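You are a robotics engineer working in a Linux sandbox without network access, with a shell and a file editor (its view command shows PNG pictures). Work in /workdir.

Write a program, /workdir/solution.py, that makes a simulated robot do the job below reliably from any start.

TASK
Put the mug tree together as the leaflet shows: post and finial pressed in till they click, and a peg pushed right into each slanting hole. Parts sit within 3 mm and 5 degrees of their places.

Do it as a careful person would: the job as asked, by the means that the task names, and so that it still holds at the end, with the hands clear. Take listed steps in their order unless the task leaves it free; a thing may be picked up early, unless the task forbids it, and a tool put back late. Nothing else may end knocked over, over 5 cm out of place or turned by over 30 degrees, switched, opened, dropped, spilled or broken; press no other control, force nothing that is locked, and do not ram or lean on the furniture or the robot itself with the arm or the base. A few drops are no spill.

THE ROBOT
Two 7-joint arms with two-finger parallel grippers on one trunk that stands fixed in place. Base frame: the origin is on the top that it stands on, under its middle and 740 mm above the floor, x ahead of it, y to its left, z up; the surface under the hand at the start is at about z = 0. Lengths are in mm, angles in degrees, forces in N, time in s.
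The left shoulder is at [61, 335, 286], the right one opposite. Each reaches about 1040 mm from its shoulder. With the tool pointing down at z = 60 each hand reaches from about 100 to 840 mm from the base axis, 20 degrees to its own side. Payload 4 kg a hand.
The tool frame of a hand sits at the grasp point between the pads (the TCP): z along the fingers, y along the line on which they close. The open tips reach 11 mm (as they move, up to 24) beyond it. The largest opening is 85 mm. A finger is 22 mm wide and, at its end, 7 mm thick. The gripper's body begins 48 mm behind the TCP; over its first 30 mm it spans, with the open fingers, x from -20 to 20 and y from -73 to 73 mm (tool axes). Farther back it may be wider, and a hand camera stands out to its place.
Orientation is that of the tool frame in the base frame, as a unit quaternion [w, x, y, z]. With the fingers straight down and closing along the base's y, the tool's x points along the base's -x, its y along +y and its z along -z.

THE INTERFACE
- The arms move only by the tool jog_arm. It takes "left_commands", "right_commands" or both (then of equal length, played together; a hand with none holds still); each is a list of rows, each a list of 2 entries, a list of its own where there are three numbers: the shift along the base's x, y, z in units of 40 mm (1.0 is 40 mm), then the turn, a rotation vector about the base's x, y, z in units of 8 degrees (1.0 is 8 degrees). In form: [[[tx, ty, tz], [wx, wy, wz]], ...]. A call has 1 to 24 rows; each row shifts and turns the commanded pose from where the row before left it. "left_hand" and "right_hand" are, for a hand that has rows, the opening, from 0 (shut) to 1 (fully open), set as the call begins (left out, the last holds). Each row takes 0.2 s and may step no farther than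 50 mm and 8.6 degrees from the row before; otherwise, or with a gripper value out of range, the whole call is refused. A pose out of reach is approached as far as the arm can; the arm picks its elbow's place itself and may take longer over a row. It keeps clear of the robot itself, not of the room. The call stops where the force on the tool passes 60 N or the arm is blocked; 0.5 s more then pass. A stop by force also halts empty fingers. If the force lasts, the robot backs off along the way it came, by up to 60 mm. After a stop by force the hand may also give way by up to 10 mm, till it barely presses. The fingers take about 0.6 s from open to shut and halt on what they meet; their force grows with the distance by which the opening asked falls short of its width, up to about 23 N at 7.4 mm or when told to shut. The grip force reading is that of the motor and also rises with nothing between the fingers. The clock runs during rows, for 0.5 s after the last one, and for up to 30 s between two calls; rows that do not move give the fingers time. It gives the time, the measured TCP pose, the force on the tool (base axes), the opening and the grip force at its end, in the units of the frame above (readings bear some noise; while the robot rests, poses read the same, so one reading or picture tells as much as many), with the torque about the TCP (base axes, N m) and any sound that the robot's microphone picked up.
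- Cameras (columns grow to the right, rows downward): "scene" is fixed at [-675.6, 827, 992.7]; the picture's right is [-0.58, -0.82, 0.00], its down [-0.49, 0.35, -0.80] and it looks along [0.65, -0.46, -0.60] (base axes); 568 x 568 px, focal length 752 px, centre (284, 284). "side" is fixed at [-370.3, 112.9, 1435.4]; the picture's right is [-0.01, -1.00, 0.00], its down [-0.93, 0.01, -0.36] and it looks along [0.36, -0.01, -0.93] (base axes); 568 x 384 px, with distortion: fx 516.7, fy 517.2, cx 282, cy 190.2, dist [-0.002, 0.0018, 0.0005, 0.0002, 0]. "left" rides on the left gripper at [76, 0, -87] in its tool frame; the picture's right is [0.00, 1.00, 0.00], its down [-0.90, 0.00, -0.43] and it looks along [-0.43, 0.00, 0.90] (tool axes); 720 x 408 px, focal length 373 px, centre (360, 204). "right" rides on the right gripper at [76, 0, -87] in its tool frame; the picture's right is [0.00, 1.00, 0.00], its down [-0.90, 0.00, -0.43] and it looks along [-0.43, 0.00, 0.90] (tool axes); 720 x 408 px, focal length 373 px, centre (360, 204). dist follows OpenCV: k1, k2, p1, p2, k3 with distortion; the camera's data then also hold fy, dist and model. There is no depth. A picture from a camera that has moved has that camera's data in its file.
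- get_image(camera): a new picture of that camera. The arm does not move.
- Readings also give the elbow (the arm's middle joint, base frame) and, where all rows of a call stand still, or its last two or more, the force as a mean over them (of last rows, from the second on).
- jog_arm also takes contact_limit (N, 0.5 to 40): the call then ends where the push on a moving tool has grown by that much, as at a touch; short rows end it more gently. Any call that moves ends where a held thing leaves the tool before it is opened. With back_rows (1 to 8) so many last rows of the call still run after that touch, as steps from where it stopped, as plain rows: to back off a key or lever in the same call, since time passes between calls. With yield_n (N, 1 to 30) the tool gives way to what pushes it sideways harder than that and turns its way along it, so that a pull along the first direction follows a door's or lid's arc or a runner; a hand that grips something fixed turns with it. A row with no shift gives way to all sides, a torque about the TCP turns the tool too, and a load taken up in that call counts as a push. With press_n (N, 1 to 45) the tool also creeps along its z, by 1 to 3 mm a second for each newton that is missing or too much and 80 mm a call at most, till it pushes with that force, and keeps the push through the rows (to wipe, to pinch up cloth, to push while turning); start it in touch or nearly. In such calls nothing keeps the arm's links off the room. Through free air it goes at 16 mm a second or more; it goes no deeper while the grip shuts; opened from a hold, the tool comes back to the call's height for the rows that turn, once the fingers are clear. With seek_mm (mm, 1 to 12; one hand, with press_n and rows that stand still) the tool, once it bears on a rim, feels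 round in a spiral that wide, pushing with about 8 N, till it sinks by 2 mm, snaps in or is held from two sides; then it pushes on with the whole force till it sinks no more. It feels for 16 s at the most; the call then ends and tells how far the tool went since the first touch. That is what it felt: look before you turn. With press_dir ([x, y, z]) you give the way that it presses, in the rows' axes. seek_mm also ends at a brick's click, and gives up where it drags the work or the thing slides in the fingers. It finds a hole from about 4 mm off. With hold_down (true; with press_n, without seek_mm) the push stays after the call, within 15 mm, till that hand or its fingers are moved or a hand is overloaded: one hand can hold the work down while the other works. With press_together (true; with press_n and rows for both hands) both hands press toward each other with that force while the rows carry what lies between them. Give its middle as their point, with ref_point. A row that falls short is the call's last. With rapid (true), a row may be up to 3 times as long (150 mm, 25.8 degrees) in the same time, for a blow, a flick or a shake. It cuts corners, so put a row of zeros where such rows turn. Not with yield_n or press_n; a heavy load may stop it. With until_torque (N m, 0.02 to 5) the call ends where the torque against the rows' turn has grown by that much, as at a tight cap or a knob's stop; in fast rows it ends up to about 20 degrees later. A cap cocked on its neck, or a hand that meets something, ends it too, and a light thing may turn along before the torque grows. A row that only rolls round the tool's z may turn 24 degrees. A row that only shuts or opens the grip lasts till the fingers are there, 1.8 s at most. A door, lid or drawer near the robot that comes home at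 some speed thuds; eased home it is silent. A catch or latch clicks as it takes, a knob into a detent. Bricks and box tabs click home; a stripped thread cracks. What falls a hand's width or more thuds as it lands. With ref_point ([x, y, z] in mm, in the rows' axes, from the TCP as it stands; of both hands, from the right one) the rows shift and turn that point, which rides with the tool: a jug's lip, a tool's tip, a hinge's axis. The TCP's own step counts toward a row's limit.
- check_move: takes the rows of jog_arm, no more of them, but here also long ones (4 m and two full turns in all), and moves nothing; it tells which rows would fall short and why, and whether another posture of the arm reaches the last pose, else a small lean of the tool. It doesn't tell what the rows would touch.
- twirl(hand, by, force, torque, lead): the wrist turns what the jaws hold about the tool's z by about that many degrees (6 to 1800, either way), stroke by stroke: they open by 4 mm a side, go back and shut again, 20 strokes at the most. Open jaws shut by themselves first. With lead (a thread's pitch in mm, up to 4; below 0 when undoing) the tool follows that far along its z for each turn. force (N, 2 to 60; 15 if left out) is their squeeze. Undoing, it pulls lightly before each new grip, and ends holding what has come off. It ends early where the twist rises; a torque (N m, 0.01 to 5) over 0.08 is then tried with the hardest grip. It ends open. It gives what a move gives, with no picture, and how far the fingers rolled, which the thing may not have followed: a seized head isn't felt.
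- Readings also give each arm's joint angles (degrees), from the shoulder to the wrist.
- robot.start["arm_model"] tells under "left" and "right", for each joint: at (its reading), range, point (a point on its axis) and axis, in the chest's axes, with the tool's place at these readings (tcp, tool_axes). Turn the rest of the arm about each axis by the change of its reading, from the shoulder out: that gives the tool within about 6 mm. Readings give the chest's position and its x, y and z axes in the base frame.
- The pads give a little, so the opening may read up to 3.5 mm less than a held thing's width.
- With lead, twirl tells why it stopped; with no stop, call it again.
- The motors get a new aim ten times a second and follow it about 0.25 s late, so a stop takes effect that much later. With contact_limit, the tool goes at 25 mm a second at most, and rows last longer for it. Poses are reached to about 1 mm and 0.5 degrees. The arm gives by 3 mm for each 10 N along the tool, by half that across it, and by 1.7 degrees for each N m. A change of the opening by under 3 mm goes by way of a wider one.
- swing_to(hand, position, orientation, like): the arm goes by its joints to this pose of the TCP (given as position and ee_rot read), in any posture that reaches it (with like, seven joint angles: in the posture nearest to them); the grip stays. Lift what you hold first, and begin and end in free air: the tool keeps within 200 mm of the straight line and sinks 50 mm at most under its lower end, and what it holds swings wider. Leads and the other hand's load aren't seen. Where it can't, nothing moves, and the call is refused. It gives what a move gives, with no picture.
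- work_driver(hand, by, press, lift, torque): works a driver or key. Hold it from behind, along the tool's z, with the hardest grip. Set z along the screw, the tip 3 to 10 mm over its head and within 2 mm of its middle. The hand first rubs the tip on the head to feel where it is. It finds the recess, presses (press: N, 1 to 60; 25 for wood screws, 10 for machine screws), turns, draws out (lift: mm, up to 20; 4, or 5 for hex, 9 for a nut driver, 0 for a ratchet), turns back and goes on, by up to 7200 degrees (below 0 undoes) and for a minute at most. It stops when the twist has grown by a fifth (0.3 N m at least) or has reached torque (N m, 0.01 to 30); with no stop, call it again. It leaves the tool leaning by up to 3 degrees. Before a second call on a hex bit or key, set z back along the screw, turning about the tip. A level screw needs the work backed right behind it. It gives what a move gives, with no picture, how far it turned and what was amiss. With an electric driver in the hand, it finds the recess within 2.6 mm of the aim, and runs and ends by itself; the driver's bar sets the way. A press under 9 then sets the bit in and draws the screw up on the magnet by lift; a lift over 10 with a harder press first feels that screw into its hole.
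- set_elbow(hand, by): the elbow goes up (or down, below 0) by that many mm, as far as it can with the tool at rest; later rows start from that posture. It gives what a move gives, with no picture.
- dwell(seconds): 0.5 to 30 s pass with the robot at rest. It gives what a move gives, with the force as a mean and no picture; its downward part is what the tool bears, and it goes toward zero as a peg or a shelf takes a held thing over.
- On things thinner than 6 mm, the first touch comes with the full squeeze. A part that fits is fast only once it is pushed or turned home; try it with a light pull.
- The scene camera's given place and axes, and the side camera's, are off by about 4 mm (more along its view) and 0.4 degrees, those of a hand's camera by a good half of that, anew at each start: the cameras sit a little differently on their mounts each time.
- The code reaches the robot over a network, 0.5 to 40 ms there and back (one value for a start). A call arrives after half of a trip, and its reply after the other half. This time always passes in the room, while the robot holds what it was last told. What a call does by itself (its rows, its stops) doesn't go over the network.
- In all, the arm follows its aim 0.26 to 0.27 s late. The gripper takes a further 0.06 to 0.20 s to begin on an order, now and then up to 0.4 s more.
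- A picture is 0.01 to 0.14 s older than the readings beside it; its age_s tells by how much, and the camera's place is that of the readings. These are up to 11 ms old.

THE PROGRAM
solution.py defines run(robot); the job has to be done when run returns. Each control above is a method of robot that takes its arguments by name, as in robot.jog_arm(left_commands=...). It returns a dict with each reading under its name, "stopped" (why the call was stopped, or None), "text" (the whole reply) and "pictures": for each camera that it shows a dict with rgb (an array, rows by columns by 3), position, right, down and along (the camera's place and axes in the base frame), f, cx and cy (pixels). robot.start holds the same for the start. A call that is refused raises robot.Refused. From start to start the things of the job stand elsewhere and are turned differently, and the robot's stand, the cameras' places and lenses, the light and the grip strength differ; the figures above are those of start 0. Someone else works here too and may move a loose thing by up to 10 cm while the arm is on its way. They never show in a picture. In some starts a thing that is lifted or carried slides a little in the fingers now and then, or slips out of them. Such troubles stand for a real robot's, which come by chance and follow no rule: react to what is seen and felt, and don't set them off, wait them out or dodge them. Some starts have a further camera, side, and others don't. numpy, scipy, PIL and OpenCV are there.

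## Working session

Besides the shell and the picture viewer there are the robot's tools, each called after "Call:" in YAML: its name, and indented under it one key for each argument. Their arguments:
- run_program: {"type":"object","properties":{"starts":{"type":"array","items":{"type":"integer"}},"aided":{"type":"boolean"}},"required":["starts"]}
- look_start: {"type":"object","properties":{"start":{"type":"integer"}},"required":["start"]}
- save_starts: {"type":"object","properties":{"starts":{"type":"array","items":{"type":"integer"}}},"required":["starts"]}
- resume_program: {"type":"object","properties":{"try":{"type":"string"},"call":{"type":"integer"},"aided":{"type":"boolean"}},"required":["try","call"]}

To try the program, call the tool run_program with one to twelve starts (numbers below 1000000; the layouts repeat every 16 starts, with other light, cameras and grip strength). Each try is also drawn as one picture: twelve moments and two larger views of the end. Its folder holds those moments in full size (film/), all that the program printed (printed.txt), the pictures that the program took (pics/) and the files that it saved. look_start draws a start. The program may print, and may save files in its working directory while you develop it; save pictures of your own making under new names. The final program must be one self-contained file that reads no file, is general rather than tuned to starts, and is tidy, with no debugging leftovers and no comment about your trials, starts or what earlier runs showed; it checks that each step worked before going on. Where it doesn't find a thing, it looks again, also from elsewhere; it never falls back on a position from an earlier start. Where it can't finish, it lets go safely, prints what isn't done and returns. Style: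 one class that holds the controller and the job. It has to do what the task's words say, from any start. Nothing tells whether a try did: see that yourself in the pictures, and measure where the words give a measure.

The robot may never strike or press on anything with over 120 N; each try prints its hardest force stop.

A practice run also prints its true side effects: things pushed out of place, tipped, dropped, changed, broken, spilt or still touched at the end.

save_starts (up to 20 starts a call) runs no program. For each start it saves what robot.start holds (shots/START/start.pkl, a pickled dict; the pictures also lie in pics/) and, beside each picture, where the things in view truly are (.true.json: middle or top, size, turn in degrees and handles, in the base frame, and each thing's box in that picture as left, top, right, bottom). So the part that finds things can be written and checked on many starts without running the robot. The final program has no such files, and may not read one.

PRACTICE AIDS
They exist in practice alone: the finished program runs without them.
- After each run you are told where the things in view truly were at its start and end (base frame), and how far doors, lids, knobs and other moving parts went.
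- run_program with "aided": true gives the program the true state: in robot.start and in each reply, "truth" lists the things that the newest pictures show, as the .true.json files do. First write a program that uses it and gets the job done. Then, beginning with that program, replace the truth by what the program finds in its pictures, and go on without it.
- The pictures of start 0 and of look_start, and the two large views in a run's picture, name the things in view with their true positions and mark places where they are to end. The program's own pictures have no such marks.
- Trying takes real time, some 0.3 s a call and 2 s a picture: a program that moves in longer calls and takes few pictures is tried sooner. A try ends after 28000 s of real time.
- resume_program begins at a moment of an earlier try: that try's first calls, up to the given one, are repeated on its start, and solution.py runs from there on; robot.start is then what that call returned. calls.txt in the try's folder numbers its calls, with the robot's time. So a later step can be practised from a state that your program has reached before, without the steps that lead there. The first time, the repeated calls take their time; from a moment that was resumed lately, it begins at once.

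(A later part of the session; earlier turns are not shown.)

```bash
cd /workdir && cat dev/see.py dev/find.py
```

```text
    # ---------------------------------------------------------------- pictures

    def look(self, hand):
        self.call('dwell', seconds=0.5)
        return self.view(hand, self.robot.get_image(camera=hand)['pictures'][hand])

    def view(self, hand, picture):
        """A hand camera's picture, sorted into kinds of stuff, with how far it sees before it meets the robot."""
        axes = Rotation.from_matrix(np.column_stack([picture['right'], picture['down'], picture['along']]))
        view = dict(hand=hand, given=rigid(axes.as_matrix(), picture['position']), focal=picture['f'],
                    centre=np.array([picture['cx'], picture['cy']]) - 0.5, rgb=picture['rgb'].astype(np.float32))
        smooth = cv2.GaussianBlur(view['rgb'], (0, 0), 0.7) + 2
        tint = np.log(smooth[..., ::2] / smooth[..., 1:2])
        if hand not in self.table_tint:
            cells = self.sample(np.dstack([tint, smooth[..., 1]]), self.project(view, CELLS[20:100, 130:330]))
            cells = cells[cells[..., 2] > 50][:, :2]
            blue = cells[:, 1] - cells[:, 0]
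            self.table_tint[hand] = np.median(cells[blue > np.percentile(blue, 90) - 0.12], axis=0)
        red, blue = np.moveaxis(tint - self.table_tint[hand], 2, 0)
        warm, yellow = red - 0.18, -0.17 - blue
        depth, hue = np.hypot(warm, yellow), np.degrees(np.arctan2(warm, yellow))
        lit = ramp(smooth.max(2), 25, 45)
        view['light'] = smooth.sum(2)
        view['table'] = ramp(np.hypot(red, blue), 0.14, 0.09) * lit
        view['paper'] = ramp(depth, 0.14, 0.09) * ramp(smooth[..., 1], 70, 100)
        view['cherry'] = ramp(depth, 0.25, 0.38) * ramp(abs(hue - 47), 12, 8) * lit
        view['oak'] = ramp(depth, 0.30, 0.38) * ramp(abs(hue - 31), 9, 5) * lit
        view['maple'] = ramp(abs(depth - 0.26), 0.16, 0.10) * ramp(abs(hue - 19), 15, 9) * lit
        fingers = hand_balls(self.opening(hand))
        robot = np.vstack([carry(self.tool(hand), fingers[fingers[:, 2] > -65]), self.arm_balls(hand)[:8],
                           self.arm_balls(self.other(hand), empty=True), *map(self.stand_balls, HANDS),
                           self.balls['mast'], rod((-90, 0, 100), (58, 0, 100), 32)])
        return self.veiled(dict(view, sight=np.full(lit.shape, 5000, np.float32)), robot)

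    def veiled(self, view, balls):
        """The view with its sight cut short where these balls are in the way."""
        balls, size = carry(np.linalg.inv(self.camera(view)), balls), view['sight'].shape[::-1]
        pixels = np.stack(np.meshgrid(*(np.arange(1.5, side, 4) for side in size)), 2)
        along = unit(np.insert(pixels - view['centre'], 2, view['focal'], 2)) @ balls[:, :3].T
        chord = balls[:, 3] ** 2 - (balls[:, :3] ** 2).sum(1) + along ** 2
        sight = np.where((along > 0) & (chord > 0), along - np.sqrt(abs(chord)), 5000).min(2).astype(np.float32)
        return dict(view, sight=np.minimum(view['sight'], cv2.resize(sight, size, interpolation=cv2.INTER_NEAREST)))

    def camera(self, view):
        return view['given'] @ self.mount[view['hand']]

    def project(self, view, points):
        local = carry(np.linalg.inv(self.camera(view)), points)
        pixels = view['centre'] + view['focal'] * local[..., :2] / np.maximum(local[..., 2:], 20)
        return np.where(local[..., 2:] > 20, pixels, -99)

    @staticmethod
    def sample(image, pixels):
        flat = np.asarray(pixels, np.float32).reshape(-1, 2)
        values = cv2.remap(image, np.resize(flat, (len(flat) // 1000 + 1, 1000, 2)), None, cv2.INTER_LINEAR)
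        return values.reshape((-1,) + image.shape[2:])[:len(flat)].reshape(pixels.shape[:-1] + image.shape[2:])

    def look_up(self, view, kind, points):
        """How much of a kind of stuff shows at points, and whether the view could show these points at all."""
        pixels = self.project(view, points)
        seen = self.sample(view['sight'], pixels) > np.linalg.norm(points - self.camera(view)[:3, 3], axis=-1)
        return self.sample(view[kind], pixels) * seen, seen

    def edges(self, view, shape, frame, reach):
        """Points of the outline that the view should show, their normals and the pixels at which they were found."""
        edge, is_rim = outline(shape, carry(np.linalg.inv(frame), self.camera(view)[:3, 3]))
        points = carry(frame, edge[:, :3])
        pixels = self.project(view, points)
        normals = unit(self.project(view, points + 0.1 * edge[:, 3:] @ frame[:3, :3].T) - pixels)
        keep = np.unique(np.round(pixels / 3) @ (1, 5000), return_index=True)[1]
        keep = keep[self.look_up(view, 'light', points[keep])[1]]
        keep = keep[np.all(abs(pixels[keep] - view['centre']) < view['centre'] - 4, axis=1)]
        distance = np.linalg.norm(points.mean(0) - self.camera(view)[:3, 3])
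        points, pixels, normals, is_rim = points[keep], pixels[keep], normals[keep], is_rim[keep]
        reach = np.clip(reach * view['focal'] / distance, 2, 25)
        offsets = np.arange(-reach - 2, reach + 2.1, 0.5)
        lines, across = pixels[:, None] + offsets[:, None] * normals[:, None], normals[:, None, ::-1] * (1, -1)
        colour = np.mean([self.sample(view['rgb'], lines + side * across) for side in (-0.8, 0, 0.8)], 0)
        wood, light = self.sample(view[shape['wood']], lines), colour.sum(2) + 10
        step = np.linalg.norm(colour[:, 2:] - colour[:, :-2], axis=2)
        darker = ramp(light[:, 8:] / light[:, :-8], 0.75, 0.55)
        other = np.where(is_rim[:, None], darker, np.maximum(darker, 1 - wood[:, 8:]))
        peak = (step[:, 3:-3] >= step[:, 2:-4]) & (step[:, 3:-3] >= step[:, 4:-2])
        score = np.minimum(step[:, 3:-3], 40) * peak * wood[:, :-8] * other * (1 - 0.3 * abs(offsets[4:-4]) / reach)
        best, rows = score.argmax(1), np.arange(len(points))
        before, at, after = (step[rows, best + k] for k in (2, 3, 4))
        offset = offsets[best + 4] + 0.25 * (after - before) / np.maximum(2 * at - before - after, 1e-3)
        found = score[rows, best] > 4
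        return dict(points=points[found], normals=normals[found], at=(pixels + offset[:, None] * normals)[found],
                    rim=is_rim[found], expected=len(points), reach=reach)

    def misses(self, view, part, reach):
        """How far a body's outline is off in a view, and how that changes with the camera's mount and the body's pose."""
        mark = self.edges(view, part['shape'], part['frame'], reach)
        between = np.linalg.inv(self.camera(view)) @ part['pivot']
        points, normals = carry(np.linalg.inv(part['pivot']), mark['points']), mark['normals']
        local = carry(between, points)
        plane = local[:, :2] / local[:, 2:]
        pull = np.column_stack([normals, -(plane * normals).sum(1)]) * view['focal'] / local[:, 2:]
        own_pull = pull @ between[:3, :3]
        return dict(mark, miss=((view['centre'] + view['focal'] * plane - mark['at']) * normals).sum(1),
                    by_mount=-np.hstack([pull, np.radians(np.cross(local, pull))]),
                    by_body=np.column_stack([own_pull, np.radians(np.cross(points, own_pull)), np.ones(len(pull))]))

    def fit(self, views, bodies, reaches=(8, 5, 3, 1.5, 0.8), learn=False):
        """Fit the bodies' outlines to the views, along with the cameras' mounts, looking so many mm for each edge.

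        Gives their poses and the share of each outline that was found."""
        size, mounts, fitted = 12 + 7 * len(bodies), dict(self.mount), bodies
        prior = np.diag(np.concatenate([np.zeros(12)] + [np.append(part['doubt'], 0.4) ** -2.0 for part in bodies]))
        prior[:12, :12] = np.linalg.inv(self.mount_doubt)
        state = np.zeros(size)
        for reach in reaches:
            rows, expected = [], np.zeros(len(bodies))
            marks = []  # DEV
            for k, part, view in [(k, part, view) for k, part in enumerate(fitted) for view in part.get('views', views)]:
                mark, first = self.misses(view, part, reach), 6 * HANDS.index(view['hand'])
                jac = np.zeros((len(mark['miss']), size))
                jac[:, first:first + 6], jac[:, 12 + 7 * k:19 + 7 * k] = mark['by_mount'], mark['by_body']
                rows.append((jac, mark['miss'] + state[18 + 7 * k], np.where(mark['rim'], 2, 100 / max(len(jac), 25)),
                             np.full(len(jac), 0.3 * mark['reach'] + 0.3), np.full(len(jac), k)))
                expected[k] += mark['expected']
                marks.append((view, mark))  # DEV
            jac, miss, trust, scale, owner = map(np.concatenate, zip(*rows))
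            change = np.zeros(size)
            for _ in range(4):
                weighted = jac.T * trust / (1 + ((miss + jac @ change) / scale) ** 2) ** 2
                normal = prior + weighted @ jac
                change = -np.linalg.solve(normal, prior @ state + weighted @ miss)
            state += change
            self.mount = {hand: mounts[hand] @ nudge(state[6 * k:6 * k + 6]) for k, hand in enumerate(HANDS)}
            fitted = [displaced(part, state[12 + 7 * k:18 + 7 * k]) for k, part in enumerate(bodies)]
        shares = np.bincount(owner, abs(miss + jac @ change) < 1.2, len(bodies)) / np.maximum(expected, 30)
        self.dbg = dict(marks=marks, miss=miss + jac @ change, state=state, expected=expected, mount=self.mount, sd=np.sqrt(np.diag(np.linalg.inv(normal))))  # DEV
        if learn and shares.min() > 0.5:
            self.mount_doubt = np.linalg.inv(normal)[:12, :12] + np.diag(np.tile([0.25] * 3 + [0.05] * 3, 2) ** 2)
        else:
            self.mount = mounts
        return [part['frame'] for part in fitted], shares

    # ---------------------------------------------------------------- finding things

    def match(self, views, shape, frames):
        """For each of many poses: how much more of the shape's wood shows inside its outline than around it."""
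        heights = np.linspace(0.04, 0.96, 12) * shape['length']
        radii, axes = girth(shape, heights)[:, None], frames[:, None, :3, 2]
        spine = frames[:, None, :3, 3] + heights[:, None] * axes
        ends = frames[:, None, :3, 3] + np.repeat([-5, shape['length'] + 5], 3)[:, None] * axes
        sums = np.zeros((2, 2, len(frames)))
        for view in views:
            side = unit(np.cross(axes, spine - self.camera(view)[:3, 3]))
            inside = np.hstack([spine + way * radii * side for way in (-0.65, 0.65)])
            around = np.hstack([spine + way * (1.15 * radii + 3) * side for way in (-1, 1)] + [ends])
            sums += [np.sum(self.look_up(view, shape['wood'], points), 2) for points in (inside, around)]
        return sums[0, 0] / np.maximum(sums[0, 1], 10) - sums[1, 0] / np.maximum(sums[1, 1], 1)

    def search(self, views, part, widen=1.0, tries=150):
        """The body at the pose that matches best within its doubt, and how well that matches."""
        best = np.zeros(6)
        for scale in np.array([1, 0.5, 0.25]) * widen:
            changes = np.vstack([best, best + self.random.normal(0, scale, (tries, 6)) * part['doubt']])
            scores = self.match(views, part['shape'], displaced(part, changes)['frame'])
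            scores -= 0.02 * np.linalg.norm(changes / part['doubt'], axis=1)
            best = changes[scores.argmax()]
        return displaced(part, best), scores.max()

    def agreement(self, views, kind, height, least=2):
        """For each cell of the map, the share of the views that show this stuff at that height over it."""
        total, count = np.sum([self.look_up(view, kind, CELLS + height * Z) for view in views], 0)
        return total / np.maximum(count, least)

    def find_foot(self, views, ground):
        radius = np.hypot(*np.mgrid[-16:17, -16:17]) * CELL
        disc, ring = radius < 60, abs(radius - 75) < 5
        cherry = self.agreement(views, 'cherry', 12, len(views) / 3)
        score = cv2.filter2D(cherry, -1, disc / disc.sum() - 0.5 * ring / ring.sum()) * ground
        return CELLS.reshape(-1, 3)[score.argmax()] if score.max() > 0.4 else None

    def chart(self, views):
        """Map the walls and the leaflets; gives the heights of all else on the table, and where that may be."""
        def shown(kind, height):
            return np.any([self.look_up(view, kind, CELLS + height * Z)[0] > 0.7 for view in views], 0)

        def patches(mask, least):
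            labels = ndimage.label(ndimage.binary_opening(mask))[0]
            return (np.bincount(labels.ravel())[labels] * CELL ** 2 > least) & (labels > 0)

        self.bare |= patches(shown('table', 0), 20000)
        self.paper |= shown('paper', 0)
        xs, ys = (np.percentile(values, (0.1, 99.9)) for values in CELLS[self.bare, :2].T)
        self.fence(xs[1], *ys)
        x, y = CELLS[..., 0], CELLS[..., 1]
        table = (x > xs[0] + 10) & (y > ys[0] + 10) & (y < ys[1] - 10)
        leaflets = patches(self.paper & ~self.bare & table & (x > xs[0] + 200) & (x < xs[1] - 20), 8000)
        behind = ndimage.grey_closing(np.cumsum(np.cumsum(leaflets, 0) > 0, 0) * CELL, (1, 41))
        self.leaflets = np.clip((behind - CELL / 2) / np.tan(np.radians(LEAFLET_LEAN)), 0, LEAFLET_HEIGHT)
        heights = np.full(x.shape, 80.0)
        for height in (60, 40, 20, 0):
            heights[shown('table', height) | shown('paper', height) | (shown('oak', height) & (height > 0))] = height
        ground = table & (behind == 0)
        return ndimage.grey_opening(heights * ground, 2), ground

    def fence(self, front, right, left):
        """Widen the space that is known to be free of walls."""
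        self.bounds = np.maximum(self.bounds, (front, -right, left))
        for name, outward, bound in zip(('front', 'right', 'left'), (X, -Y, Y), self.bounds):
            self.solids[name] = -np.append(outward, bound)[None]

    def set_relief(self, heights):
        """Tabulate the distance from the leaflets and from the low things that are no part of the tree."""
        for name in ['tree', *self.loose]:
            balls = self.balls.get(name, np.zeros((0, 4)))
            for ball in balls[balls[:, 2] < 80]:
                under = np.linalg.norm(CELLS[..., :2] - ball[:2], axis=2) < ball[3] + 7
                heights = np.where(under, 0, heights)
        levels = np.arange(0, LEAFLET_HEIGHT + 3 * CELL, CELL)
        free = levels + CELL / 2 > np.maximum(heights, self.leaflets)[..., None]
        self.relief = (ndimage.distance_transform_edt(free, CELL) - 0.6 * CELL).astype(np.float32)

    def candidates(self, views, shape, ground):
        """Likely poses of parts of a shape that stand or lie on this ground, each with how well it fits."""
        length, thick = shape['length'], shape['profile'][1].max()
        for height, standing in ((min(0.8 * length, 85), True), (thick, False), (thick + 15, False)):
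            labels, count = ndimage.label((self.agreement(views, shape['wood'], height) > 0.6) & ground, np.ones((3, 3)))
            for points in (CELLS[labels == label + 1] for label in range(count)):
                centre = points.mean(0)
                if standing:
                    guesses = [body(shape, rigid(at=centre + 3 * Z), rigid(at=centre), (4, 4, 3, 0.7, 0.7, 0.1))]
                elif len(points) * CELL ** 2 > 0.4 * length * thick:
                    along = np.linalg.svd(points - centre, full_matrices=False)[2][0]
                    pivots = [pose(centre + height * Z, way, Z) for way in (along, -along)]
                    guesses = [body(shape, pivot @ rigid(at=-length / 2 * Z), pivot, (3, 4, length / 12, 6, 4, 0.1))
                               for pivot in pivots]
                else:
                    continue
                for guess, score in (self.search(views, guess, tries=60) for guess in guesses):
                    if score > 0.25:
                        (frame,), (share,) = self.fit(views, [guess], (6, 4, 2))
                        yield share + score / 2 + 0.1 * standing, frame

    def find_parts(self, views, ground):
        """Find the loose parts that are still wanted."""
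        ground = ground & (np.linalg.norm(CELLS - self.tree[:3, 3] * (1, 1, 0), axis=2) > 69)
        wanted = [STEPS[step]['shape']['name'] for step in STEPS if step not in self.done]
        for part in [*self.held.values(), *self.loose.values()]:
            if part['shape']['name'] in wanted:
                wanted.remove(part['shape']['name'])
        found = [(score, shape, frame) for shape in (POST, PEG, FINIAL) if shape['name'] in wanted
                 for score, frame in self.candidates(views, shape, ground)]
        for score, shape, frame in sorted(found, key=lambda entry: -entry[0]):
            balls = carry(frame, shape['balls'])
            known = np.vstack([self.balls[name] for name in ['tree', *self.loose]])
            apart = cdist(balls[:, :3], known[:, :3]) - known[:, 3]
            if score > 0.65 and shape['name'] in wanted and apart.min() > -2 and balls[:, 2].min() > 0:
                wanted.remove(shape['name'])
                self.note(f"{shape['name']} {len(self.loose)}", shape, frame)
        self.square_pegs()
        return not wanted

    def square_pegs(self):
        """Pegs that stand in their board are taken to be turned like its rows."""
        pegs = [part for part in self.loose.values() if part['shape'] is PEG and part['frame'][2, 2] > 0.95]
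        steps = [complex(*(a['frame'] - b['frame'])[:2, 3]) for a, b in itertools.combinations(pegs, 2)]
        row = np.degrees(np.angle(sum(step ** 4 for step in steps if abs(np.log(abs(step) / 76)) > 0.2 and abs(step) < 114))) / 4
        for peg in pegs:
            peg['frame'] = pose(peg['frame'][:3, 3], peg['frame'][:3, 2], bearing(row))

    def forget(self, name):
        self.loose.pop(name, None)
        self.balls.pop(name, None)

    def note(self, name, shape, frame):
        self.loose[name], self.balls[name] = dict(shape=shape, frame=frame), carry(frame, shape['balls'])

    # ---------------------------------------------------------------- the tree

    def hole(self, step, tree=None):
        return (self.tree if tree is None else tree) @ STEPS[step]['hole']

    def seat(self, step, tree=None):
        return self.hole(step, tree) @ rigid(at=-STEPS[step]['depth'] * Z)

    def set_tree(self, frame):
        self.tree = frame
        parts = [carry(frame, (TRUNK if 'post' in self.done else FOOT)['balls'])]
        for step in self.done - {'post'}:
            sag = rigid(turn(Y, -4 * (step in PEG_STEPS)))
            parts.append(carry(self.seat(step) @ sag, STEPS[step]['shape']['balls']))
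        self.balls['tree'] = np.vstack(parts)

    def tree_body(self, tilt=0.1):
        """The tree as it stands, with its open holes."""
        shape = TRUNK if 'post' in self.done else FOOT
        for step in STEPS.keys() - self.done if 'post' in self.done else ['post']:
            shape = drilled(shape, [STEPS[step]['hole']], STEPS[step]['radius'])
        upright = pose(self.tree[:3, 3] * (1, 1, 0), Z, self.tree[:3, 0])
        return body(shape, upright, upright, (4, 4, 0.2, tilt, tilt, 4))

    def find_turn(self, views, span):
        """The tree's pose at the turn within a span that shows the most holes or pegs where they belong."""
        trees = spun(self.tree, np.arange(-span, span + 1, 1.5))
        scores = np.zeros(len(trees))
        for view, step in itertools.product(views, PEG_STEPS):
            holes = self.hole(step, trees)
            mouths, outward = holes[:, :3, 3], unit(holes[:, :3, 2] * (1, 1, 0))
            facing = ramp((unit(self.camera(view)[:3, 3] - mouths) * outward).sum(1), 0.15, 0.4)
            inside = self.look_up(view, 'light', carry(holes, [(0, 0, 0), (0, 3, 0), (0, -3, 0)]))[0]
            around = np.minimum(*(self.look_up(view, 'light', mouths + rise * Z)[0] for rise in (-10, 10)))
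            scores += facing * ramp(inside / (around[:, None] + 1), 0.8, 0.4).mean(1) * (inside.min(1) > 0)
            if step in self.done:
                scores += self.look_up(view, 'maple', carry(holes, [(-0.09 * z, 0, z) for z in (15, 30, 45, 60)]))[0].mean(1) / 2
        if scores.max() < 0.4:
            raise Failed('the holes of the post are not to be seen')
        return trees[ndimage.uniform_filter1d(scores, 3).argmax()]

    def locate_tree(self, views, span=0, learn=False):
        """Fit the tree near where it is thought to be, first looking for its turn within a span of degrees."""
        if span and 'post' in self.done:
            (self.tree,), _ = self.fit(views, [dict(self.tree_body(), shape=TRUNK)], (12, 6, 3))
            self.tree = self.find_turn(views, span)
        (frame,), (share,) = self.fit(views, [self.tree_body()], learn=learn)
        if share < 0.35:
            raise Failed('the tree is not where it was')
        self.set_tree(frame)

    def past_tree(self, views):
        """The views without what the foot and the post hide."""
        return [self.veiled(view, carry(self.tree, (TRUNK if 'post' in self.done else FOOT)['balls'])) for view in views]

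    def in_hole(self, views, step):
        """The pose of the part that is in a step's hole, if one is."""
        seat = self.seat(step) @ rigid(turn(Y, -4 * (step in PEG_STEPS)))
        lean = 3 if step in PEG_STEPS else 0.7
        views = self.past_tree(views)
        guess, score = self.search(views, body(STEPS[step]['shape'], seat, seat, (0.5, 0.5, 4, lean, lean, 0.1)))
        (frame,), (share,) = self.fit(views, [guess], (4, 2, 1))
        return pose(frame[:3, 3], frame[:3, 2], seat[:3, 0]) if score > 0.25 and share > 0.35 else None

    def short_of(self, step, frame):
        """How far a part is from the bottom of a step's hole."""
        return (frame - self.seat(step))[:3, 3] @ self.seat(step)[:3, 2]

    def sag(self, step, frame):
        """By how many degrees a peg hangs below its hole's axis."""
        return SLANT - np.degrees(np.arcsin(frame[2, 2]))

    def askew(self, step, frame):
        """The angle between a peg and its hole; it has no more play to the side than it has downward."""
        sag = self.sag(step, frame)
        return np.hypot(sag, min(sag, abs(np.degrees(frame[:3, 2] @ self.hole(step)[:3, 1]))))
```

```bash
cd /workdir && cat dev/job.py
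```

```text
    # ---------------------------------------------------------------- looking round

    def free_hands(self):
        return [hand for hand in HANDS if hand not in self.held]

    def overview(self, hand, middle, spread, height, views):
        """A view of the table from high up near some y, from a place unlike those of the earlier views."""
        eyes = self.random.uniform((100, -spread, height), (400, spread, height + 80), (250, 3)) + middle * Y
        tools = np.array([viewpoint(eye, np.array([190, 0.4 * eye[1] + 0.6 * middle, 0]), bearing(angle))
                          for eye, angle in zip(eyes, self.random.uniform(0, 360, len(eyes)))])
        apart = cdist(eyes, [(0, 0, 0)] + [view['given'][:3, 3] for view in views]).min(1)
        self.go_to_any(hand, tools, abs(tools[:, 0, 1]) - np.minimum(apart, 250) / 150, 'look over the table')
        return self.look(hand)

    def watch(self, hand, target, distance, across, sweep=np.zeros((0, 4))):
        """A view of a point from the side, square to some directions, and clear of balls that the other hand will sweep."""
        ways = np.array([bearing(angle, rise) for angle in range(0, 360, 15) for rise in (8, 20, 33, 46, 60)])
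        sights = np.insert(target + np.linspace(25, distance, 16)[:, None] * ways[:, None], 3, 0, 2)
        partner = np.vstack([self.arm_balls(self.other(hand), empty=True), sweep])
        upright = np.hypot(*(target - self.tree[:3, 3])[:2]) < BARREL
        ways = ways[self.room(sights, np.vstack([partner, *map(self.stand_balls, HANDS)]), ['tree'] * int(upright)) > 8]
        square = (unit(ways * (1, 1, 0)) @ unit(np.reshape(across, (-1, 3)) * (1, 1, 0)).T) ** 2
        tools = [viewpoint(target + (distance + extra) * way, target, up) for way in ways for extra in (0, 70)
                 for up in (Z, -Z, np.cross(Z, way), np.cross(way, Z))]
        penalties = 2 * (ways[:, 2] ** 2 + square.sum(1))[:, None] + np.repeat((0, 0.4), 4)
        joints, costs = self.rate(hand, np.array(tools)[:, None], self.riders(hand), 15, (), partner)
        self.swing_to_best(hand, joints, costs + penalties.ravel(), 'watch from the side')
        return self.look(hand)

    def inspect(self):
        """Look the tree over from several sides, and take stock of what sits well in its holes."""
        views, middle = [], self.tree[:3, 3] + 160 * Z
        for hand in (2 * self.free_hands())[:2]:
            for _ in range(2 if self.done - {'post'} else 1):
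                views.append(self.watch(hand, middle, 280, [view['given'][:3, 3] - middle for view in views]))
            self.park(hand)
        self.locate_tree(views, 180, learn=True)
        for step in list(STEPS)[1:]:
            frame, was_done = self.in_hole(views, step), step in self.done
            self.done.discard(step)
            self.forget(step)
            if frame is None:
                continue
            if self.short_of(step, frame) < 2 and (self.askew(step, frame) < 4.75 if step in PEG_STEPS else was_done):
                self.done.add(step)
            else:
                self.note(step, STEPS[step]['shape'], frame @ rigid(turn(Z, FACET / 2)))
        self.set_tree(self.tree)

    def survey(self):
        """Find the foot and all loose parts afresh, and map what is in the way."""
        views, middle, inspected = [], 0, False
        if self.tree is None:
            views = [self.overview(hand, self.arms[hand]['points'][0, 1], 30, 560, []) for hand in HANDS]
            foot = self.find_foot(views, self.chart(views)[1])
            self.tree = None if foot is None else rigid(at=foot)
        for name in list(self.loose):
            self.forget(name)
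        for offset in (0, 0, 350, -350):
            middle = middle if self.tree is None else self.tree[1, 3]
            for hand in self.free_hands():
                self.park(self.other(hand))
                for _ in range(4):
                    views.append(self.overview(hand, middle + offset, 330, 440, views))
            self.park(hand)
            heights, ground = self.chart(views)
            if (foot := self.find_foot(views, ground)) is None:
                continue
            self.set_tree(pose(foot, Z, None if self.tree is None else self.tree[:3, 0]))
            self.locate_tree(views, learn=True)
            if 'post' in self.done and not inspected:
                self.inspect()
            elif not inspected and (frame := self.in_hole(views, 'post')) is not None:
                self.note('post', POST, frame)
            inspected = True
            complete = self.find_parts(views, ground)
            self.set_relief(heights)
            if complete:
                return
        if not inspected:
            raise Failed('the foot is not to be found')

    # ---------------------------------------------------------------- picking up

    def insertions(self, step, hold, tree=None):
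        """Tracks that bring a part from some way out into a step's hole and draw back, at each turn about its axis."""
        frames = spun(self.hole(step, tree), np.arange(0, 360, FACET))
        tools = [frames @ rigid(at=out * Z) @ hold for out in (FAR, -STEPS[step]['depth'])]
        return np.stack(tools + [backed(tools[-1])], 1)

    def rate_insertions(self, hand, step, hold, width, tracks):
        """Postures and costs for such tracks, with the other arm taken to be out of the way."""
        balls = STEPS[step]['shape']['balls']
        outside = carry(np.linalg.inv(hold), balls[balls[:, 2] > STEPS[step]['depth'] + 25])
        return self.rate(hand, tracks, np.vstack([hand_balls(width + 20), outside]), 3, [step], np.zeros((0, 4)))

    def plan_pick(self, hand, step):
        """Ways for a hand to take a part for a step, with their first postures and costs."""
        shape, plans, onward = STEPS[step]['shape'], [], {}
        names = [step] if step in self.loose else [name for name in self.loose.keys() - STEPS if self.loose[name]['shape'] is shape]
        for name, (rank, (height, width, leans)) in itertools.product(sorted(names), enumerate(shape['grasps'])):
            frame = self.loose[name]['frame']
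            lying = frame[2, 2] < 0.4
            if rank and not lying:
                continue
            opening = width + (9 if lying else 20)
            own = np.vstack([hand_balls(opening), hand_balls(width)[:12]])
            frames = spun(frame, np.arange(0, 360, 6 if lying else FACET))
            for (k, lean), back in itertools.product(enumerate(leans), (0, 4, 8, 12, 15, 17.5) if lying else (0,)):
                hold, lift = grasp(height, lean, back), LIFT * (Z if lying else frame[:3, 2]) * (name != step)
                tools = frames @ hold
                last = frames @ rigid(turn(Z, -FACET / 2)) @ hold if name == step else shifted(tools, lift)
                joints, costs = self.rate(hand, np.stack([backed(tools), tools, last], 1), own, 1, [name])
                if np.isfinite(costs.min()) and name != step and (rank, lean) not in onward:
                    onward[rank, lean] = self.rate_insertions(hand, step, hold, width, self.insertions(step, hold))[1].min()
                best = costs.argmin()
                cost = costs[best] + 0.1 * k + back / 20 + 2 * (lying and not rank) + onward.get((rank, lean), 0)
                plans.append(dict(name=name, shape=shape, hand=hand, grasp=hold, width=width, opening=opening,
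                                  frame=frames[best], lift=lift, joints=joints[best], cost=cost))
        return plans

    def fetch(self, step):
        """Take a part for a step with the hand that can best put it in; gives that hand."""
        plans = [plan for hand in HANDS for plan in self.plan_pick(hand, step)]
        if not plans:
            raise Failed(f'no loose part is to be found for the {step}')
        first = min(plans, key=lambda plan: plan['cost'])
        hand = first['hand']
        plans = [plan for plan in plans if plan['hand'] == hand]
        self.grip(hand, first['opening'])
        plan = plans[self.swing_to_best(hand, *([plan[key] for plan in plans] for key in ('joints', 'cost')), f'take the {step}')]
        shape, views = plan['shape'], [self.look(hand)]
        middle = rigid(at=carry(plan['frame'], shape['length'] / 2 * Z))
        (frame,), (share,) = self.fit(self.past_tree(views), [body(shape, plan['frame'], middle, (3, 3, 0.7, 0.7, 0.7, 2))])
        if share < 0.35:
            raise Failed(f"the {shape['name']} is not where it was")
        frame = pose(frame[:3, 3], frame[:3, 2], plan['frame'][:3, 0])
        self.grip(hand, plan['opening'])
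        try:
            self.jog(hand, backed(frame @ plan['grasp']))
            self.jog(hand, frame @ plan['grasp'], 1.0, 10, contact_limit=8)
            self.take(hand, plan, frame)
        except Failed:
            self.release(hand, plan['opening'])
            raise
        self.forget(plan['name'])
        if plan['name'] != step:
            self.move(hand, 0.35 * plan['lift'], step=5)
            self.move(hand, 0.65 * plan['lift'], step=15)
            self.measure(hand, [self.look(hand)])
        return hand

    def take(self, hand, part, frame):
        """Close the fingers on a part that is at this pose."""
        if abs(self.grip(hand, 0) - part['width'] + 1) > 4:
            raise Failed(f"the fingers missed the {part['shape']['name']}")
        self.held[hand] = dict(part, grasp=np.linalg.inv(frame) @ self.tool(hand))

    def carried(self, hand):
        return self.tool(hand) @ np.linalg.inv(self.held[hand]['grasp'])

    def measure(self, hand, views, tilt=None):
        """See how the part sits between the fingers; given a doubt of the tree's tilt, also how the tree stands."""
        part, before = self.held[hand], self.carried(hand)
        guess = dict(body(part['shape'], before, self.tool(hand), (2.5, 0.7, 2.5, 1.5, 5, 1.5)), views=self.past_tree(views))
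        for widen, tries in ((0.5, 100), (4, 600)):
            bodies = [self.search(guess['views'], guess, widen, tries)[0]] + ([self.tree_body(tilt)] if tilt else [])
            frames, shares = self.fit(views, bodies, (5, 3, 1.5, 0.8))
            if shares[0] > 0.45:
                break
        if self.opening(hand) < 5 or shares[0] < 0.3:
            raise Failed(f"the {part['shape']['name']} is not to be seen in the hand")
        part['grasp'] = np.linalg.inv(pose(frames[0][:3, 3], frames[0][:3, 2], before[:3, 0])) @ self.tool(hand)
        if tilt:
            if shares[1] < 0.3:
                raise Failed('the tree is not where it was')
            self.set_tree(frames[1])

    def put_back(self, hand):
        """Set the held part down where it was taken from."""
        part = self.held[hand]
        tools = spun(part['frame'], np.arange(0, 360, 10)) @ part['grasp']
        tracks = np.stack([shifted(tools, part['lift']), tools, backed(tools)], 1)
        k = self.swing_to_best(hand, *self.rate(hand, tracks, hand_balls(part['opening']), -2), 'put the part down')
        self.rows(hand, *gap(self.tool(hand), tools[k]), 10, contact_limit=5)
        self.release(hand, part['opening'])

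    # ---------------------------------------------------------------- turning the tree

    def effort(self, trees):
        """For poses of the tree, how hard the worst of the open peg holes is to reach."""
        steps, hold, here, costs = [step for step in PEG_STEPS if step not in self.done], grasp(76, 30), self.tree, []
        tracks = np.vstack([self.insertions(step, hold, tree) for tree in trees for step in steps])
        self.balls['tree'] = carry(trees[0], TRUNK['balls'])
        for hand in HANDS:
            costs.append(self.rate_insertions(hand, steps[0], hold, 16, tracks)[1].reshape(len(trees), len(steps), -1).min(2))
        self.set_tree(here)
        return np.min(costs, 0).max(1)

    def best_stand(self):
        """The turn and the shift of the tree that bring its open holes within easy reach."""
        angles = np.array(sorted(range(-90, 90, 15), key=abs))
        stands = np.vstack([self.stand_balls(hand) for hand in HANDS])
        for shift in [0 * X] + [35 * bearing(angle) for angle in range(0, 360, 60)]:
            tree = shifted(self.tree, shift)
            if shift.any() and self.room(carry(shifted(tree, 8 * Z), FOOT['balls']), stands, ['tree', 'table']) < 0:
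                continue
            costs = self.effort(spun(tree, angles)) + 0.3 * (angles != 0) + abs(angles) / 600
            if np.isfinite(costs.min()):
                return angles[costs.argmin()], shift
        raise Failed('the holes of the post are out of reach')

    def turn_tree(self):
        """Lift the tree by its neck and set it down turned, if some hole is hard to reach as it stands."""
        if self.effort([self.tree])[0] < (3 if self.done - {'post'} else 1.4):
            return
        angle, shift = self.best_stand()
        if not angle and not shift.any():
            return
        grips = spun(pose(self.tree[:3, 3] + (TOP - 2) * Z, -Z), np.arange(0, 360, 30))
        moves = [shifted(grips @ rigid(turn(Z, -share * angle)), share * shift) for share in np.linspace(0, 1, 4)]
        tracks = np.stack([backed(grips), *moves, backed(moves[-1])], 1)
        rated = {hand: self.rate(hand, tracks, hand_balls(44), 3, ['tree']) for hand in self.free_hands()}
        hand = min(rated, key=lambda hand: rated[hand][1].min())
        self.grip(hand, 44)
        first = grips[self.swing_to_best(hand, *rated[hand], 'turn the tree')]
        self.locate_tree([self.look(hand)])
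        try:
            self.jog(hand, rigid(first[:3, :3], self.tree[:3, 3] + (TOP - 2) * Z), 1.0, 10, contact_limit=8)
            if not 24 < self.grip(hand, 0) < 32:
                raise Failed('the fingers missed the neck of the post')
            hold = np.linalg.inv(self.tool(hand)) @ self.tree
            self.move(hand, 4 * Z)
            self.move(hand, shift, angle * Z, 18)
            self.move(hand, -5 * Z, step=2)
            self.set_tree(self.tool(hand) @ hold)
        finally:
            self.release(hand, 44)
        self.inspect()

    # ---------------------------------------------------------------- putting in

    def lined_up(self, hand, step, out):
        """The nearest tool pose that has the part on its hole's axis, this far before the mouth."""
        hole, x = self.hole(step), self.carried(hand)[:3, 0]
        roll = np.degrees(np.arctan2(x @ hole[:3, 1], x @ hole[:3, 0]))
        roll = FACET * np.floor(roll / FACET + 0.4) if step in PEG_STEPS else roll
        return hole @ rigid(turn(Z, roll), out * Z) @ self.held[hand]['grasp']

    def watch_hole(self, hand, step):
        """Set the free hand's camera where it sees the part go in from the side; gives both cameras' views."""
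        own, hole, home = self.look(hand), self.hole(step), self.lined_up(hand, step, -STEPS[step]['depth'])
        across = hole[:3, 2] if step in PEG_STEPS else own['given'][:3, 3] - hole[:3, 3]
        sweep = np.vstack([carry(tool, hand_balls(self.held[hand]['opening'])) for tool in (home, backed(home))])
        return [own, self.watch(self.other(hand), carry(hole, 25 * Z), 190, across, sweep)]

    def both_views(self):
        self.call('dwell', seconds=0.5)
        return [self.view(hand, self.robot.get_image(camera=hand)['pictures'][hand]) for hand in HANDS]

    def offer(self, hand, step):
        """Bring the part just before its hole and line it up by sight."""
        part = self.held[hand]
        self.swing_to_best(hand, *self.rate_insertions(hand, step, part['grasp'], part['width'],
                                                       self.insertions(step, part['grasp'])), f'put in the {step}')
        self.measure(hand, self.watch_hole(hand, step), 0.1)
        for _ in range(3):
            self.jog(hand, self.lined_up(hand, step, NEAR), 1.5, 10, contact_limit=6)
            self.measure(hand, self.both_views(), 0.1)
            shift, spin = gap(self.tool(hand), self.lined_up(hand, step, NEAR))
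            if np.linalg.norm(shift) < 3 and np.linalg.norm(spin) < 2:
                break
        self.jog(hand, self.lined_up(hand, step, NEAR), 0.7, 10)

    def press(self, hand, step):
        """Press the post or the finial down in short moves; tells whether it clicked."""
        start, travel = self.tool(hand)[:3, 3], self.short_of(step, self.carried(hand))
        rest, self.heard = self.call('dwell', seconds=0.5)[hand + '_force'][2], ''
        moved, force = np.zeros(3), 0.0
        while 'snap' not in self.heard and -moved[2] < travel + 5 and force < (5 if -moved[2] < travel - 4 else 14):
            if self.rows(hand, -3 * Z - moved * (0.6, 0.6, 0) * (force < 2), step=2):
                return False
            moved, force = self.tool(hand)[:3, 3] - start, self.now[hand + '_force'][2] - rest
        self.rows(hand, max(force - 2, 0) / 2 * Z)
        return 'snap' in self.heard

    def slide(self, hand, step):
        """Slide a peg in by stages, seeing after each that it moved and the tree did not; tells whether it is home."""
        depth, tree = STEPS[step]['depth'], self.tree
        for stage in (4.0, depth + 0.6):
            if depth - self.short_of(step, self.carried(hand)) < stage + 1.5:
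                self.move(hand, *gap(self.tool(hand), self.lined_up(hand, step, -stage)), 1.5)
                self.measure(hand, self.both_views(), 1.0)
                tip = carry(np.linalg.inv(self.hole(step)), self.carried(hand)[:3, 3])
                self.set_tree(pose(self.tree[:3, 3] * (1, 1, 0), Z, self.tree[:3, 0]))
                if np.hypot(*tip[:2]) > 2 or -tip[2] < stage - 1.8:
                    return False
        return True

    def let_settle(self, hand, step, twist):
        """Open the fingers round a peg and see how it rests; if it hangs too low, take it again to twist it."""
        part, roll = self.held[hand], self.carried(hand)[:3, 0]
        self.grip(hand, part['opening'])
        del self.held[hand]
        frame = self.in_hole(self.both_views(), step)
        if frame is not None and twist and (self.sag(step, frame) > 3.5 or self.short_of(step, frame) > 1.2):
            self.take(hand, part, pose(frame[:3, 3], frame[:3, 2], roll) @ rigid(turn(Z, twist)))
            self.measure(hand, self.both_views(), 0.3)
            return False
        self.release(hand, part['opening'])
        if frame is None:
            raise Failed(f'the {step} did not stay in')
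        return True

    def insert(self, hand, step):
        """Put the held part right into its hole and let go, drawing back and aiming anew where it catches."""
        twists, opening = [FACET / 2, FACET / 4, FACET / 2], self.held[hand]['opening']
        try:
            if self.inside(hand, step):
                self.measure(hand, self.watch_hole(hand, step), 0.3)
            for _ in range(7):
                if not self.inside(hand, step):
                    self.offer(hand, step)
                if not (self.slide if step in PEG_STEPS else self.press)(hand, step):
                    self.draw_out(hand, step)
                elif step not in PEG_STEPS:
                    return self.release(hand, opening)
                elif self.let_settle(hand, step, twists.pop(0) if twists else 0):
                    return
            raise Failed(f'the {step} will not go in')
        except Failed:
            if hand in self.held and self.inside(hand, step, FAR / 2):
                self.draw_out(hand, step)
            raise

    def inside(self, hand, step, out=0.0):
        """Whether the held part's tip is in a step's hole, or less than so far before it."""
        tip = carry(np.linalg.inv(self.hole(step)), self.carried(hand)[:3, 3])
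        return np.hypot(*tip[:2]) < 15 and -30 < tip[2] < out

    def draw_out(self, hand, step):
        way = self.hole(step)[:3, 2]
        self.rows(hand, max(FAR + STEPS[step]['depth'] - self.short_of(step, self.carried(hand)), 0) * way, step=2.5)

    def carry_out(self, step):
        """One step of the leaflet, from picking up its part to seeing that it stays in."""
        for hand in list(self.held):
            if self.held[hand]['shape'] is not STEPS[step]['shape'] or step in self.loose:
                self.put_back(hand)
        if step in PEG_STEPS and step not in self.loose:
            self.turn_tree()
        hand = next(iter(self.held), None) or self.fetch(step)
        self.insert(hand, step)
        self.done.add(step)
        self.set_tree(self.tree)
        self.stand_back()
        if step not in PEG_STEPS or self.done >= set(PEG_STEPS):
            self.inspect()

    # ---------------------------------------------------------------- the job

    def stand_back(self):
        """Bring both hands out of the way, keeping hold of a part that is carried."""
        self.held = {hand: part for hand, part in self.held.items() if self.opening(hand) > 5}
        if self.tree is None:
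            for hand in HANDS:
                self.rows(hand, max(10, 400 - self.tool(hand)[2, 3]) * Z, step=45)
            balls = np.vstack([self.arm_balls(hand) for hand in HANDS] + [self.stand_balls(hand) + (400, 0, 0, 100) for hand in HANDS])
            low, high = (balls[:, :2] - balls[:, 3:]).min(0) - 25, (balls[:, :2] + balls[:, 3:]).max(0) + 25
            self.fence(high[0], low[1], high[1])
            return
        for hand in sorted(HANDS, key=lambda hand: -self.tool(hand)[2, 3]):
            self.park(hand)
            if hand not in self.held and self.opening(hand) < 80:
                self.grip(hand, 85)

    def assemble(self):
        setbacks, attempts = Counter(), Counter()
        while len(self.done) < len(STEPS) and max(setbacks.values(), default=0) < 5:
            try:
                self.stand_back()
                self.survey()
                while step := next((step for step in STEPS if step not in self.done and attempts[step] < 4), None):
                    self.carry_out(step)
                    attempts[step] += 1
                break
            except Failed as failure:
                print(f'Looking again, since {failure}.')
                setbacks[len(self.done)] += 1
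        for action in [partial(self.put_back, hand) for hand in self.held] + [self.stand_back]:
            try:
                action()
            except Failed as failure:
                print(f'Could not clear away, since {failure}.')
        missing = [step for step in STEPS if step not in self.done]
        print(f"Not done: {', '.join(missing)}." if missing else 'The mug tree is put together.')
```

```bash
cd /workdir && cat dev/dbg.py dev/ck.py dev/res.py dev/tail.py dev/t24.py dev/tw.py dev/off.py; ./mk.sh ck; ls runs | tail -5; df -h /workdir | tail -1
```

```text
# ---- development helpers
import time, pickle, traceback, os
np.set_printoptions(precision=2, suppress=True, linewidth=200)
LOG=open('log.txt','w'); LOOKS=open('looks.pkl','wb')
def log(*a): print(*a,file=LOG,flush=True)
def extra(r): return [l for l in r['text'].split('\n') if not l.startswith(('left_','right_','chest','time_s')) and 'joints allow' not in l]
def tr(r,n='m'): return [(t['name'][-4:],t['centre'],t['yaw'],t['tilt']) for t in r.get('truth',[]) if t['name'].startswith(('mug','maple')) and n in t['name']]
def brief(F): return f"{F[:3,3].round(1)} el {np.degrees(np.arcsin(np.clip(F[2,2],-1,1))):.1f} az {np.degrees(np.arctan2(F[1,2],F[0,2])):.1f} yaw {np.degrees(np.arctan2(F[1,0],F[0,0])):.1f}"
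class Dev(MugTree):
    ncall=0; nfit=0; quiet=0; depth=0
    def call(s,c,**a):
        r=super().call(c,**a); s.ncall+=1
        if c=='dwell': return r
        h=a.get('hand') or ('left' if 'left_commands' in a else 'right')
        d=''
        if c=='swing_to' and abs(s.joints(h)-a['like']).max()>8: d=f"dq {s.joints(h)-a['like']}"
        log('   ',s.ncall,c[:5],h[0],*[f'{k}={float(v):.2f}' for k,v in a.items() if k not in('hand','position','orientation','like') and 'commands' not in k],f"t={r['time_s']}",r[h+'_position'],'F',r[h+'_force'],'o',r[h+'_opening'],'q',np.round(s.joints(h)).astype(int).tolist(),d,extra(r) or '')
        return r
    def fit(s,views,bodies,*a,**k):
        fr,sh=super().fit(views,bodies,*a,**k)
        if s.quiet: return fr,sh
        s.nfit+=1
        for j,(b,F) in enumerate(zip(bodies,fr)):
            c=carry(F,b['shape']['length']/2*Z); T=[t for t in s.now.get('truth',[]) if b['shape']['name'] in t['name'] and t['name'].startswith('m')]
            if b['shape']['name']=='tree': c=carry(F,126*Z); T=[t for t in s.now.get('truth',[]) if t['name']=='mug tree post']
            t=min(T,key=lambda t:np.linalg.norm(c-t['centre'])) if T else None
            log(f"  fit{s.nfit}",[v['n'] for v in views][:3],b['shape']['name'],brief(F),f"share {sh[j]:.2f}/{s.dbg['expected'][j]:.0f}",'d',s.dbg['state'][12+7*j:18+7*j],t and f"err {(c-t['centre']).round(1)} {t['tilt']} {t['yaw']}")
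        if len(views)<=3:
            out=[]; keep=s.mount; s.mount=s.dbg['mount']
            for v in views:
                im=v['rgb'].astype(np.uint8)[...,::-1].copy(); im[v['sight']<150]//=2
                for (w,m),es in zip(s.dbg['marks'],np.split(s.dbg['miss'],np.cumsum([len(m['miss']) for _,m in s.dbg['marks']]))):
                    if w['n']==v['n']:
                        for q,e in zip(m['at']+es[:,None]*m['normals'],es): cv2.circle(im,tuple(int(round(x*16)) for x in q),12,(0,255,0) if abs(e)<1.2 else (0,0,255),-1,cv2.LINE_AA,4)
                out.append(im)
            s.mount=keep; cv2.imwrite(f'fit{s.nfit:03d}.jpg',np.hstack(out))
        return fr,sh
    def candidates(s,views,shape,ground):
        s.quiet=1; r=sorted(super().candidates(views,shape,ground),key=lambda r:-r[0]); s.quiet=0
        log('  cand',shape['name'],[(round(float(a),2),F[:3,3].round().tolist(),round(float(F[2,2]),1)) for a,F in r[:8]]); return r
    def swing_to_best(s,h,j,c,p):
        log('  best',h,p,np.sort(c)[:3],np.isfinite(c).sum(),len(c)); return super().swing_to_best(h,j,c,p)
    def view(s,h,p):
        v=super().view(h,p); s.ncall+=1; v['n']=s.ncall
        pickle.dump(dict(n=s.ncall,hand=h,now={k:x for k,x in s.now.items() if k!='pictures'},given=v['given'],state={k:getattr(s,k) for k in('mount','mount_doubt','tree','done','table_tint')},held={k:(p['shape']['name'],p['grasp']) for k,p in s.held.items()}),LOOKS); LOOKS.flush()
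        return v
    def measure(s,h,v,tilt=None):
        super().measure(h,v,tilt)
        if tilt: log('  tip',carry(np.linalg.inv(s.hole(s.step)),s.carried(h)[:3,3]),'lean',np.degrees((np.linalg.inv(s.hole(s.step))@s.carried(h))[:2,2]),'tree tilt',np.degrees(s.tree[:2,2]))
    def in_hole(s,v,step):
        s.quiet=len(v)>2 or len(s.done)<2 and step!=getattr(s,'step',0); F=super().in_hole(v,step); s.quiet=0
        if F is None: return F
        R=np.linalg.inv(s.seat(step))@F; c=carry(F,44.5*Z); T=[t for t in s.now.get('truth',[]) if t['name']=='maple peg' and np.linalg.norm(c-t['centre'])<8]; r=''
        if T and step in PEG_STEPS:
            d=np.radians(T[0]['yaw'])-np.arctan2(F[1,2],F[0,2]); r=f"TRUE tilt {T[0]['tilt']} roll {(np.degrees(np.arctan2(np.sin(d),-np.cos(d)/F[2,2]))+15)%30-15:.0f}"
        log('  in_hole',step,R[:3,3].round(1),np.degrees(R[:2,2]).round(1),f'sag {s.sag(step,F):.2f} askew {s.askew(step,F):.2f}' if step in PEG_STEPS else '','sd',s.dbg['sd'][15:17],r); return F
    def effort(s,t):
        r=super().effort(t); log('  effort',r); return r
def traced(name):
    f=getattr(Dev,name)
    def g(s,*a,**k):
        t=time.process_time(); log('>',name,*[x for x in a if isinstance(x,str)],f"call {s.ncall} t={s.now['time_s']}")
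        try: return f(s,*a,**k)
        except Failed as e:
            if not hasattr(e,'told'): log('FAILED',name,e); e.told=1
            raise
        finally:
            if name in('survey','carry_out'): log('<',name,f'cpu {time.process_time()-t:.1f}')
    setattr(Dev,name,g)
for n in 'survey inspect fetch put_back turn_tree offer slide press let_settle draw_out carry_out'.split(): traced(n)
def run(robot):
    s=Dev(robot); t=time.time()
    try: s.assemble()
    except Exception: log(traceback.format_exc()); print(traceback.format_exc()[-600:])
    log('END',sorted(s.done),time.time()-t,time.process_time(),tr(s.now))
_co=Dev.carry_out
def _carry_out(s,step):
    d={k:v for k,v in s.__dict__.items() if k not in('robot','now','dbg','relief')}; d['relief']=s.relief.astype(np.float16)
    d['loose']={k:dict(p,shape=p['shape']['name']) for k,p in s.loose.items()}; d['held']={k:dict(p,shape=p['shape']['name']) for k,p in s.held.items()}
    import gzip; s.step=step
    if CHECK: pickle.dump(d,gzip.open(f'ck{s.ncall}.gz','wb',1))
    return _co(s,step)
Dev.carry_out=_carry_out; CHECK=False
CHECK=True
CHECK=True
def run(robot):
    import gzip
    class R: pass
    s=Dev.__new__(Dev); s.robot,s.now=robot,robot.start; t=time.time()
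    s.__dict__.update(pickle.load(gzip.open(RESUME,'rb'))); s.relief=s.relief.astype(np.float32)
    for d in (s.loose,s.held):
        for p in d.values(): p['shape']=globals()[p['shape'].upper()]
    sb,sv=s.stand_back,s.survey
    def once(name):
        def f(): del s.__dict__[name]
        s.__dict__[name]=f
    once('stand_back'); once('survey')
    try: s.assemble()
    except Exception: log(traceback.format_exc()); print(traceback.format_exc()[-600:])
    log('END',sorted(s.done),time.time()-t,time.process_time(),tr(s.now))


def run(robot):
    MugTree(robot).assemble()
import sys; sys.path.insert(0,'/workdir/dev')
from t22 import *
def roll(t,az):
    d=np.radians(t['yaw']-az); return np.degrees(np.arctan2(np.sin(d),-np.cos(d)/np.cos(np.radians(t['tilt']))))
if __name__=='__main__':
  last=None
  for L in looks(sys.argv[1]):
    T=L['now'].get('truth',[]); p=[t for t in T if t['name']=='mug tree post']
    if not p: continue
    c=np.array(p[0]['centre']); o={}
    for t in T:
        d=np.array(t['centre'])-c
        if t['name']=='maple peg' and np.hypot(*d[:2])<47 and t['centre'][2]>100:
            az=np.degrees(np.arctan2(d[1],d[0])); k=int(round((az-p[0]['yaw'])/60))%6
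            o[(0,2,4,1,3,5)[k]]=f"{t['tilt']}/{(roll(t,p[0]['yaw']+60*k)+15)%30-15:+3.0f}"
    row=' '.join(o.get(k,'      ') for k in range(6))
    if o and row!=last: print(f"{L['n']:4d} {L['now']['time_s']:5.0f} {'H' if L['state']['holder'] else ' '} {'P' if L['held'] else ' '} yaw {p[0]['yaw']:5.0f}",row); last=row
from off import *
import json
def things(n):
    seen={}
    for f in glob.glob(f'/workdir/shots/{n}/pics/*.true.json'):
        for t in json.load(open(f))['things']: seen[t['name'],tuple(t['centre'])]=t
    return list(seen.values())
def world(n):
    g,s=offline(n,'core','see','find','job'); T=things(n); C=g['CELLS']; H=np.zeros(C.shape[:2]); L=H.copy()
    for t in T:
        c=np.array(t['centre']); R=g['turn'](g['Z'],t['yaw']); d=(C-c)@R
        if t['name']=='leaflet':
            L=np.maximum(L,np.clip((d[...,1]+68)/np.tan(np.radians(27)),0,270)*(abs(d[...,0])<215))
        elif t['name']=='mug tree foot': s.set_tree(g['rigid'](at=c*(1,1,0)))
        elif not t['name'].startswith(('mug','maple')):
            H=np.maximum(H,min(80,c[2]+t['size'][2]/2+5)*((abs(d[...,0])<t['size'][0]/2+4)&(abs(d[...,1])<t['size'][1]/2+4)))
    s.leaflets=L; s.fence(600,-1035 if n==15 else -540,1000); s.set_relief(H)
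    return g,s,T
import sys,glob,pickle,time,os,subprocess
sys.path.insert(0,'/workdir/dev'); sys.path.insert(0,'/workdir')
from io_ import load
from mont import mont
import numpy as np, cv2
np.set_printoptions(precision=2, suppress=True, linewidth=200)
def offline(start,*files):
    src=''.join(open('/workdir/dev/'+f+'.py').read() for f in ('head','shapes')+files)
    g={}; exec(compile(src,'src','exec'),g)
    class R: pass
    R.start=pickle.load(open(f'/workdir/shots/{start}/start.pkl','rb')); R.Refused=KeyError
    return g,g['MugTree'](R)
from scipy.spatial.transform import Rotation
class Fake:
    """kinematic stand-in"""
    class Refused(Exception): pass
    def __init__(s,start):
        import json
        s.start=pickle.load(open(f'/workdir/shots/{start}/start.pkl','rb')); s.now=dict(s.start); s.m=None
        seen={}
        for f in glob.glob(f'/workdir/shots/{start}/pics/*.true.json'):
            for t in json.load(open(f))['things']: seen[t['name'],tuple(t['centre'])]=t
        s.start['truth']=list(seen.values()); s.nswing=0
    def put(s,h,q):
        T=s.m.forward(s.m.arms[h],np.array([q]))[0][0]; x,y,z,w=Rotation.from_matrix(T[:3,:3]).as_quat()
        s.now=dict(s.now); s.now.update({h+'_position':T[:3,3].round(1).tolist(),h+'_ee_rot':[w,x,y,z],h+'_joint angles':list(q),'text':'','stopped':None}); s.now['time_s']+=1; return s.now
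    def swing_to(s,hand,position,orientation,like): s.nswing+=1; return s.put(hand,like)
    def dwell(s,seconds): return s.now
    def get_image(s,camera): return s.start
    def jog_arm(s,**k):
        for h in('left','right'):
            if h+'_commands' in k:
                q=np.array(s.now[h+'_joint angles'],float)[None]; T=s.m.forward(s.m.arms[h],q)[0][0]
                for t,w in k[h+'_commands']:
                    T[:3,3]+=np.array(t)*40; T[:3,:3]=Rotation.from_rotvec(np.array(w)*8,degrees=True).as_matrix()@T[:3,:3]
                    q,_=s.m.converge(h,q,T,4)
                s.put(h,q[0])
                if h+'_hand' in k: s.now[h+'_opening']=85*k[h+'_hand']
        return s.now

def overlay(s,views,crop=None,k=2):
    """pictures with the last fit's marks"""
    out=[]
    for v in views:
        im=cv2.resize(v['rgb'].astype(np.uint8),None,fx=k,fy=k,interpolation=cv2.INTER_CUBIC); allp=[]
        keep=s.mount; s.mount=s.dbg['mount']
        for _,w,m,_ in s.dbg['marks']:
            if w is not v: continue
            p=s.project(v,m['points']); ok=np.zeros(len(p),bool); ok[m['found']]=abs(m['miss'])<1.2; allp.append(p)
            for q,o in zip(p,ok): cv2.circle(im,tuple(int(round(x)) for x in ((q+0.5)*k-0.5)*16),16,(0,255,0) if o else (255,0,0),-1,cv2.LINE_AA,4)
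        s.mount=keep
        if crop and sum(map(len,allp)):
            c=(np.vstack(allp).min(0)+np.vstack(allp).max(0))/2*k; im=cv2.getRectSubPix(im,crop,tuple(c))
        out.append(im)
    return out
021_start0
022_start0
023_start0
024_start0
025_start0
/dev/vda        252G  2.0G   80G   3% /
```

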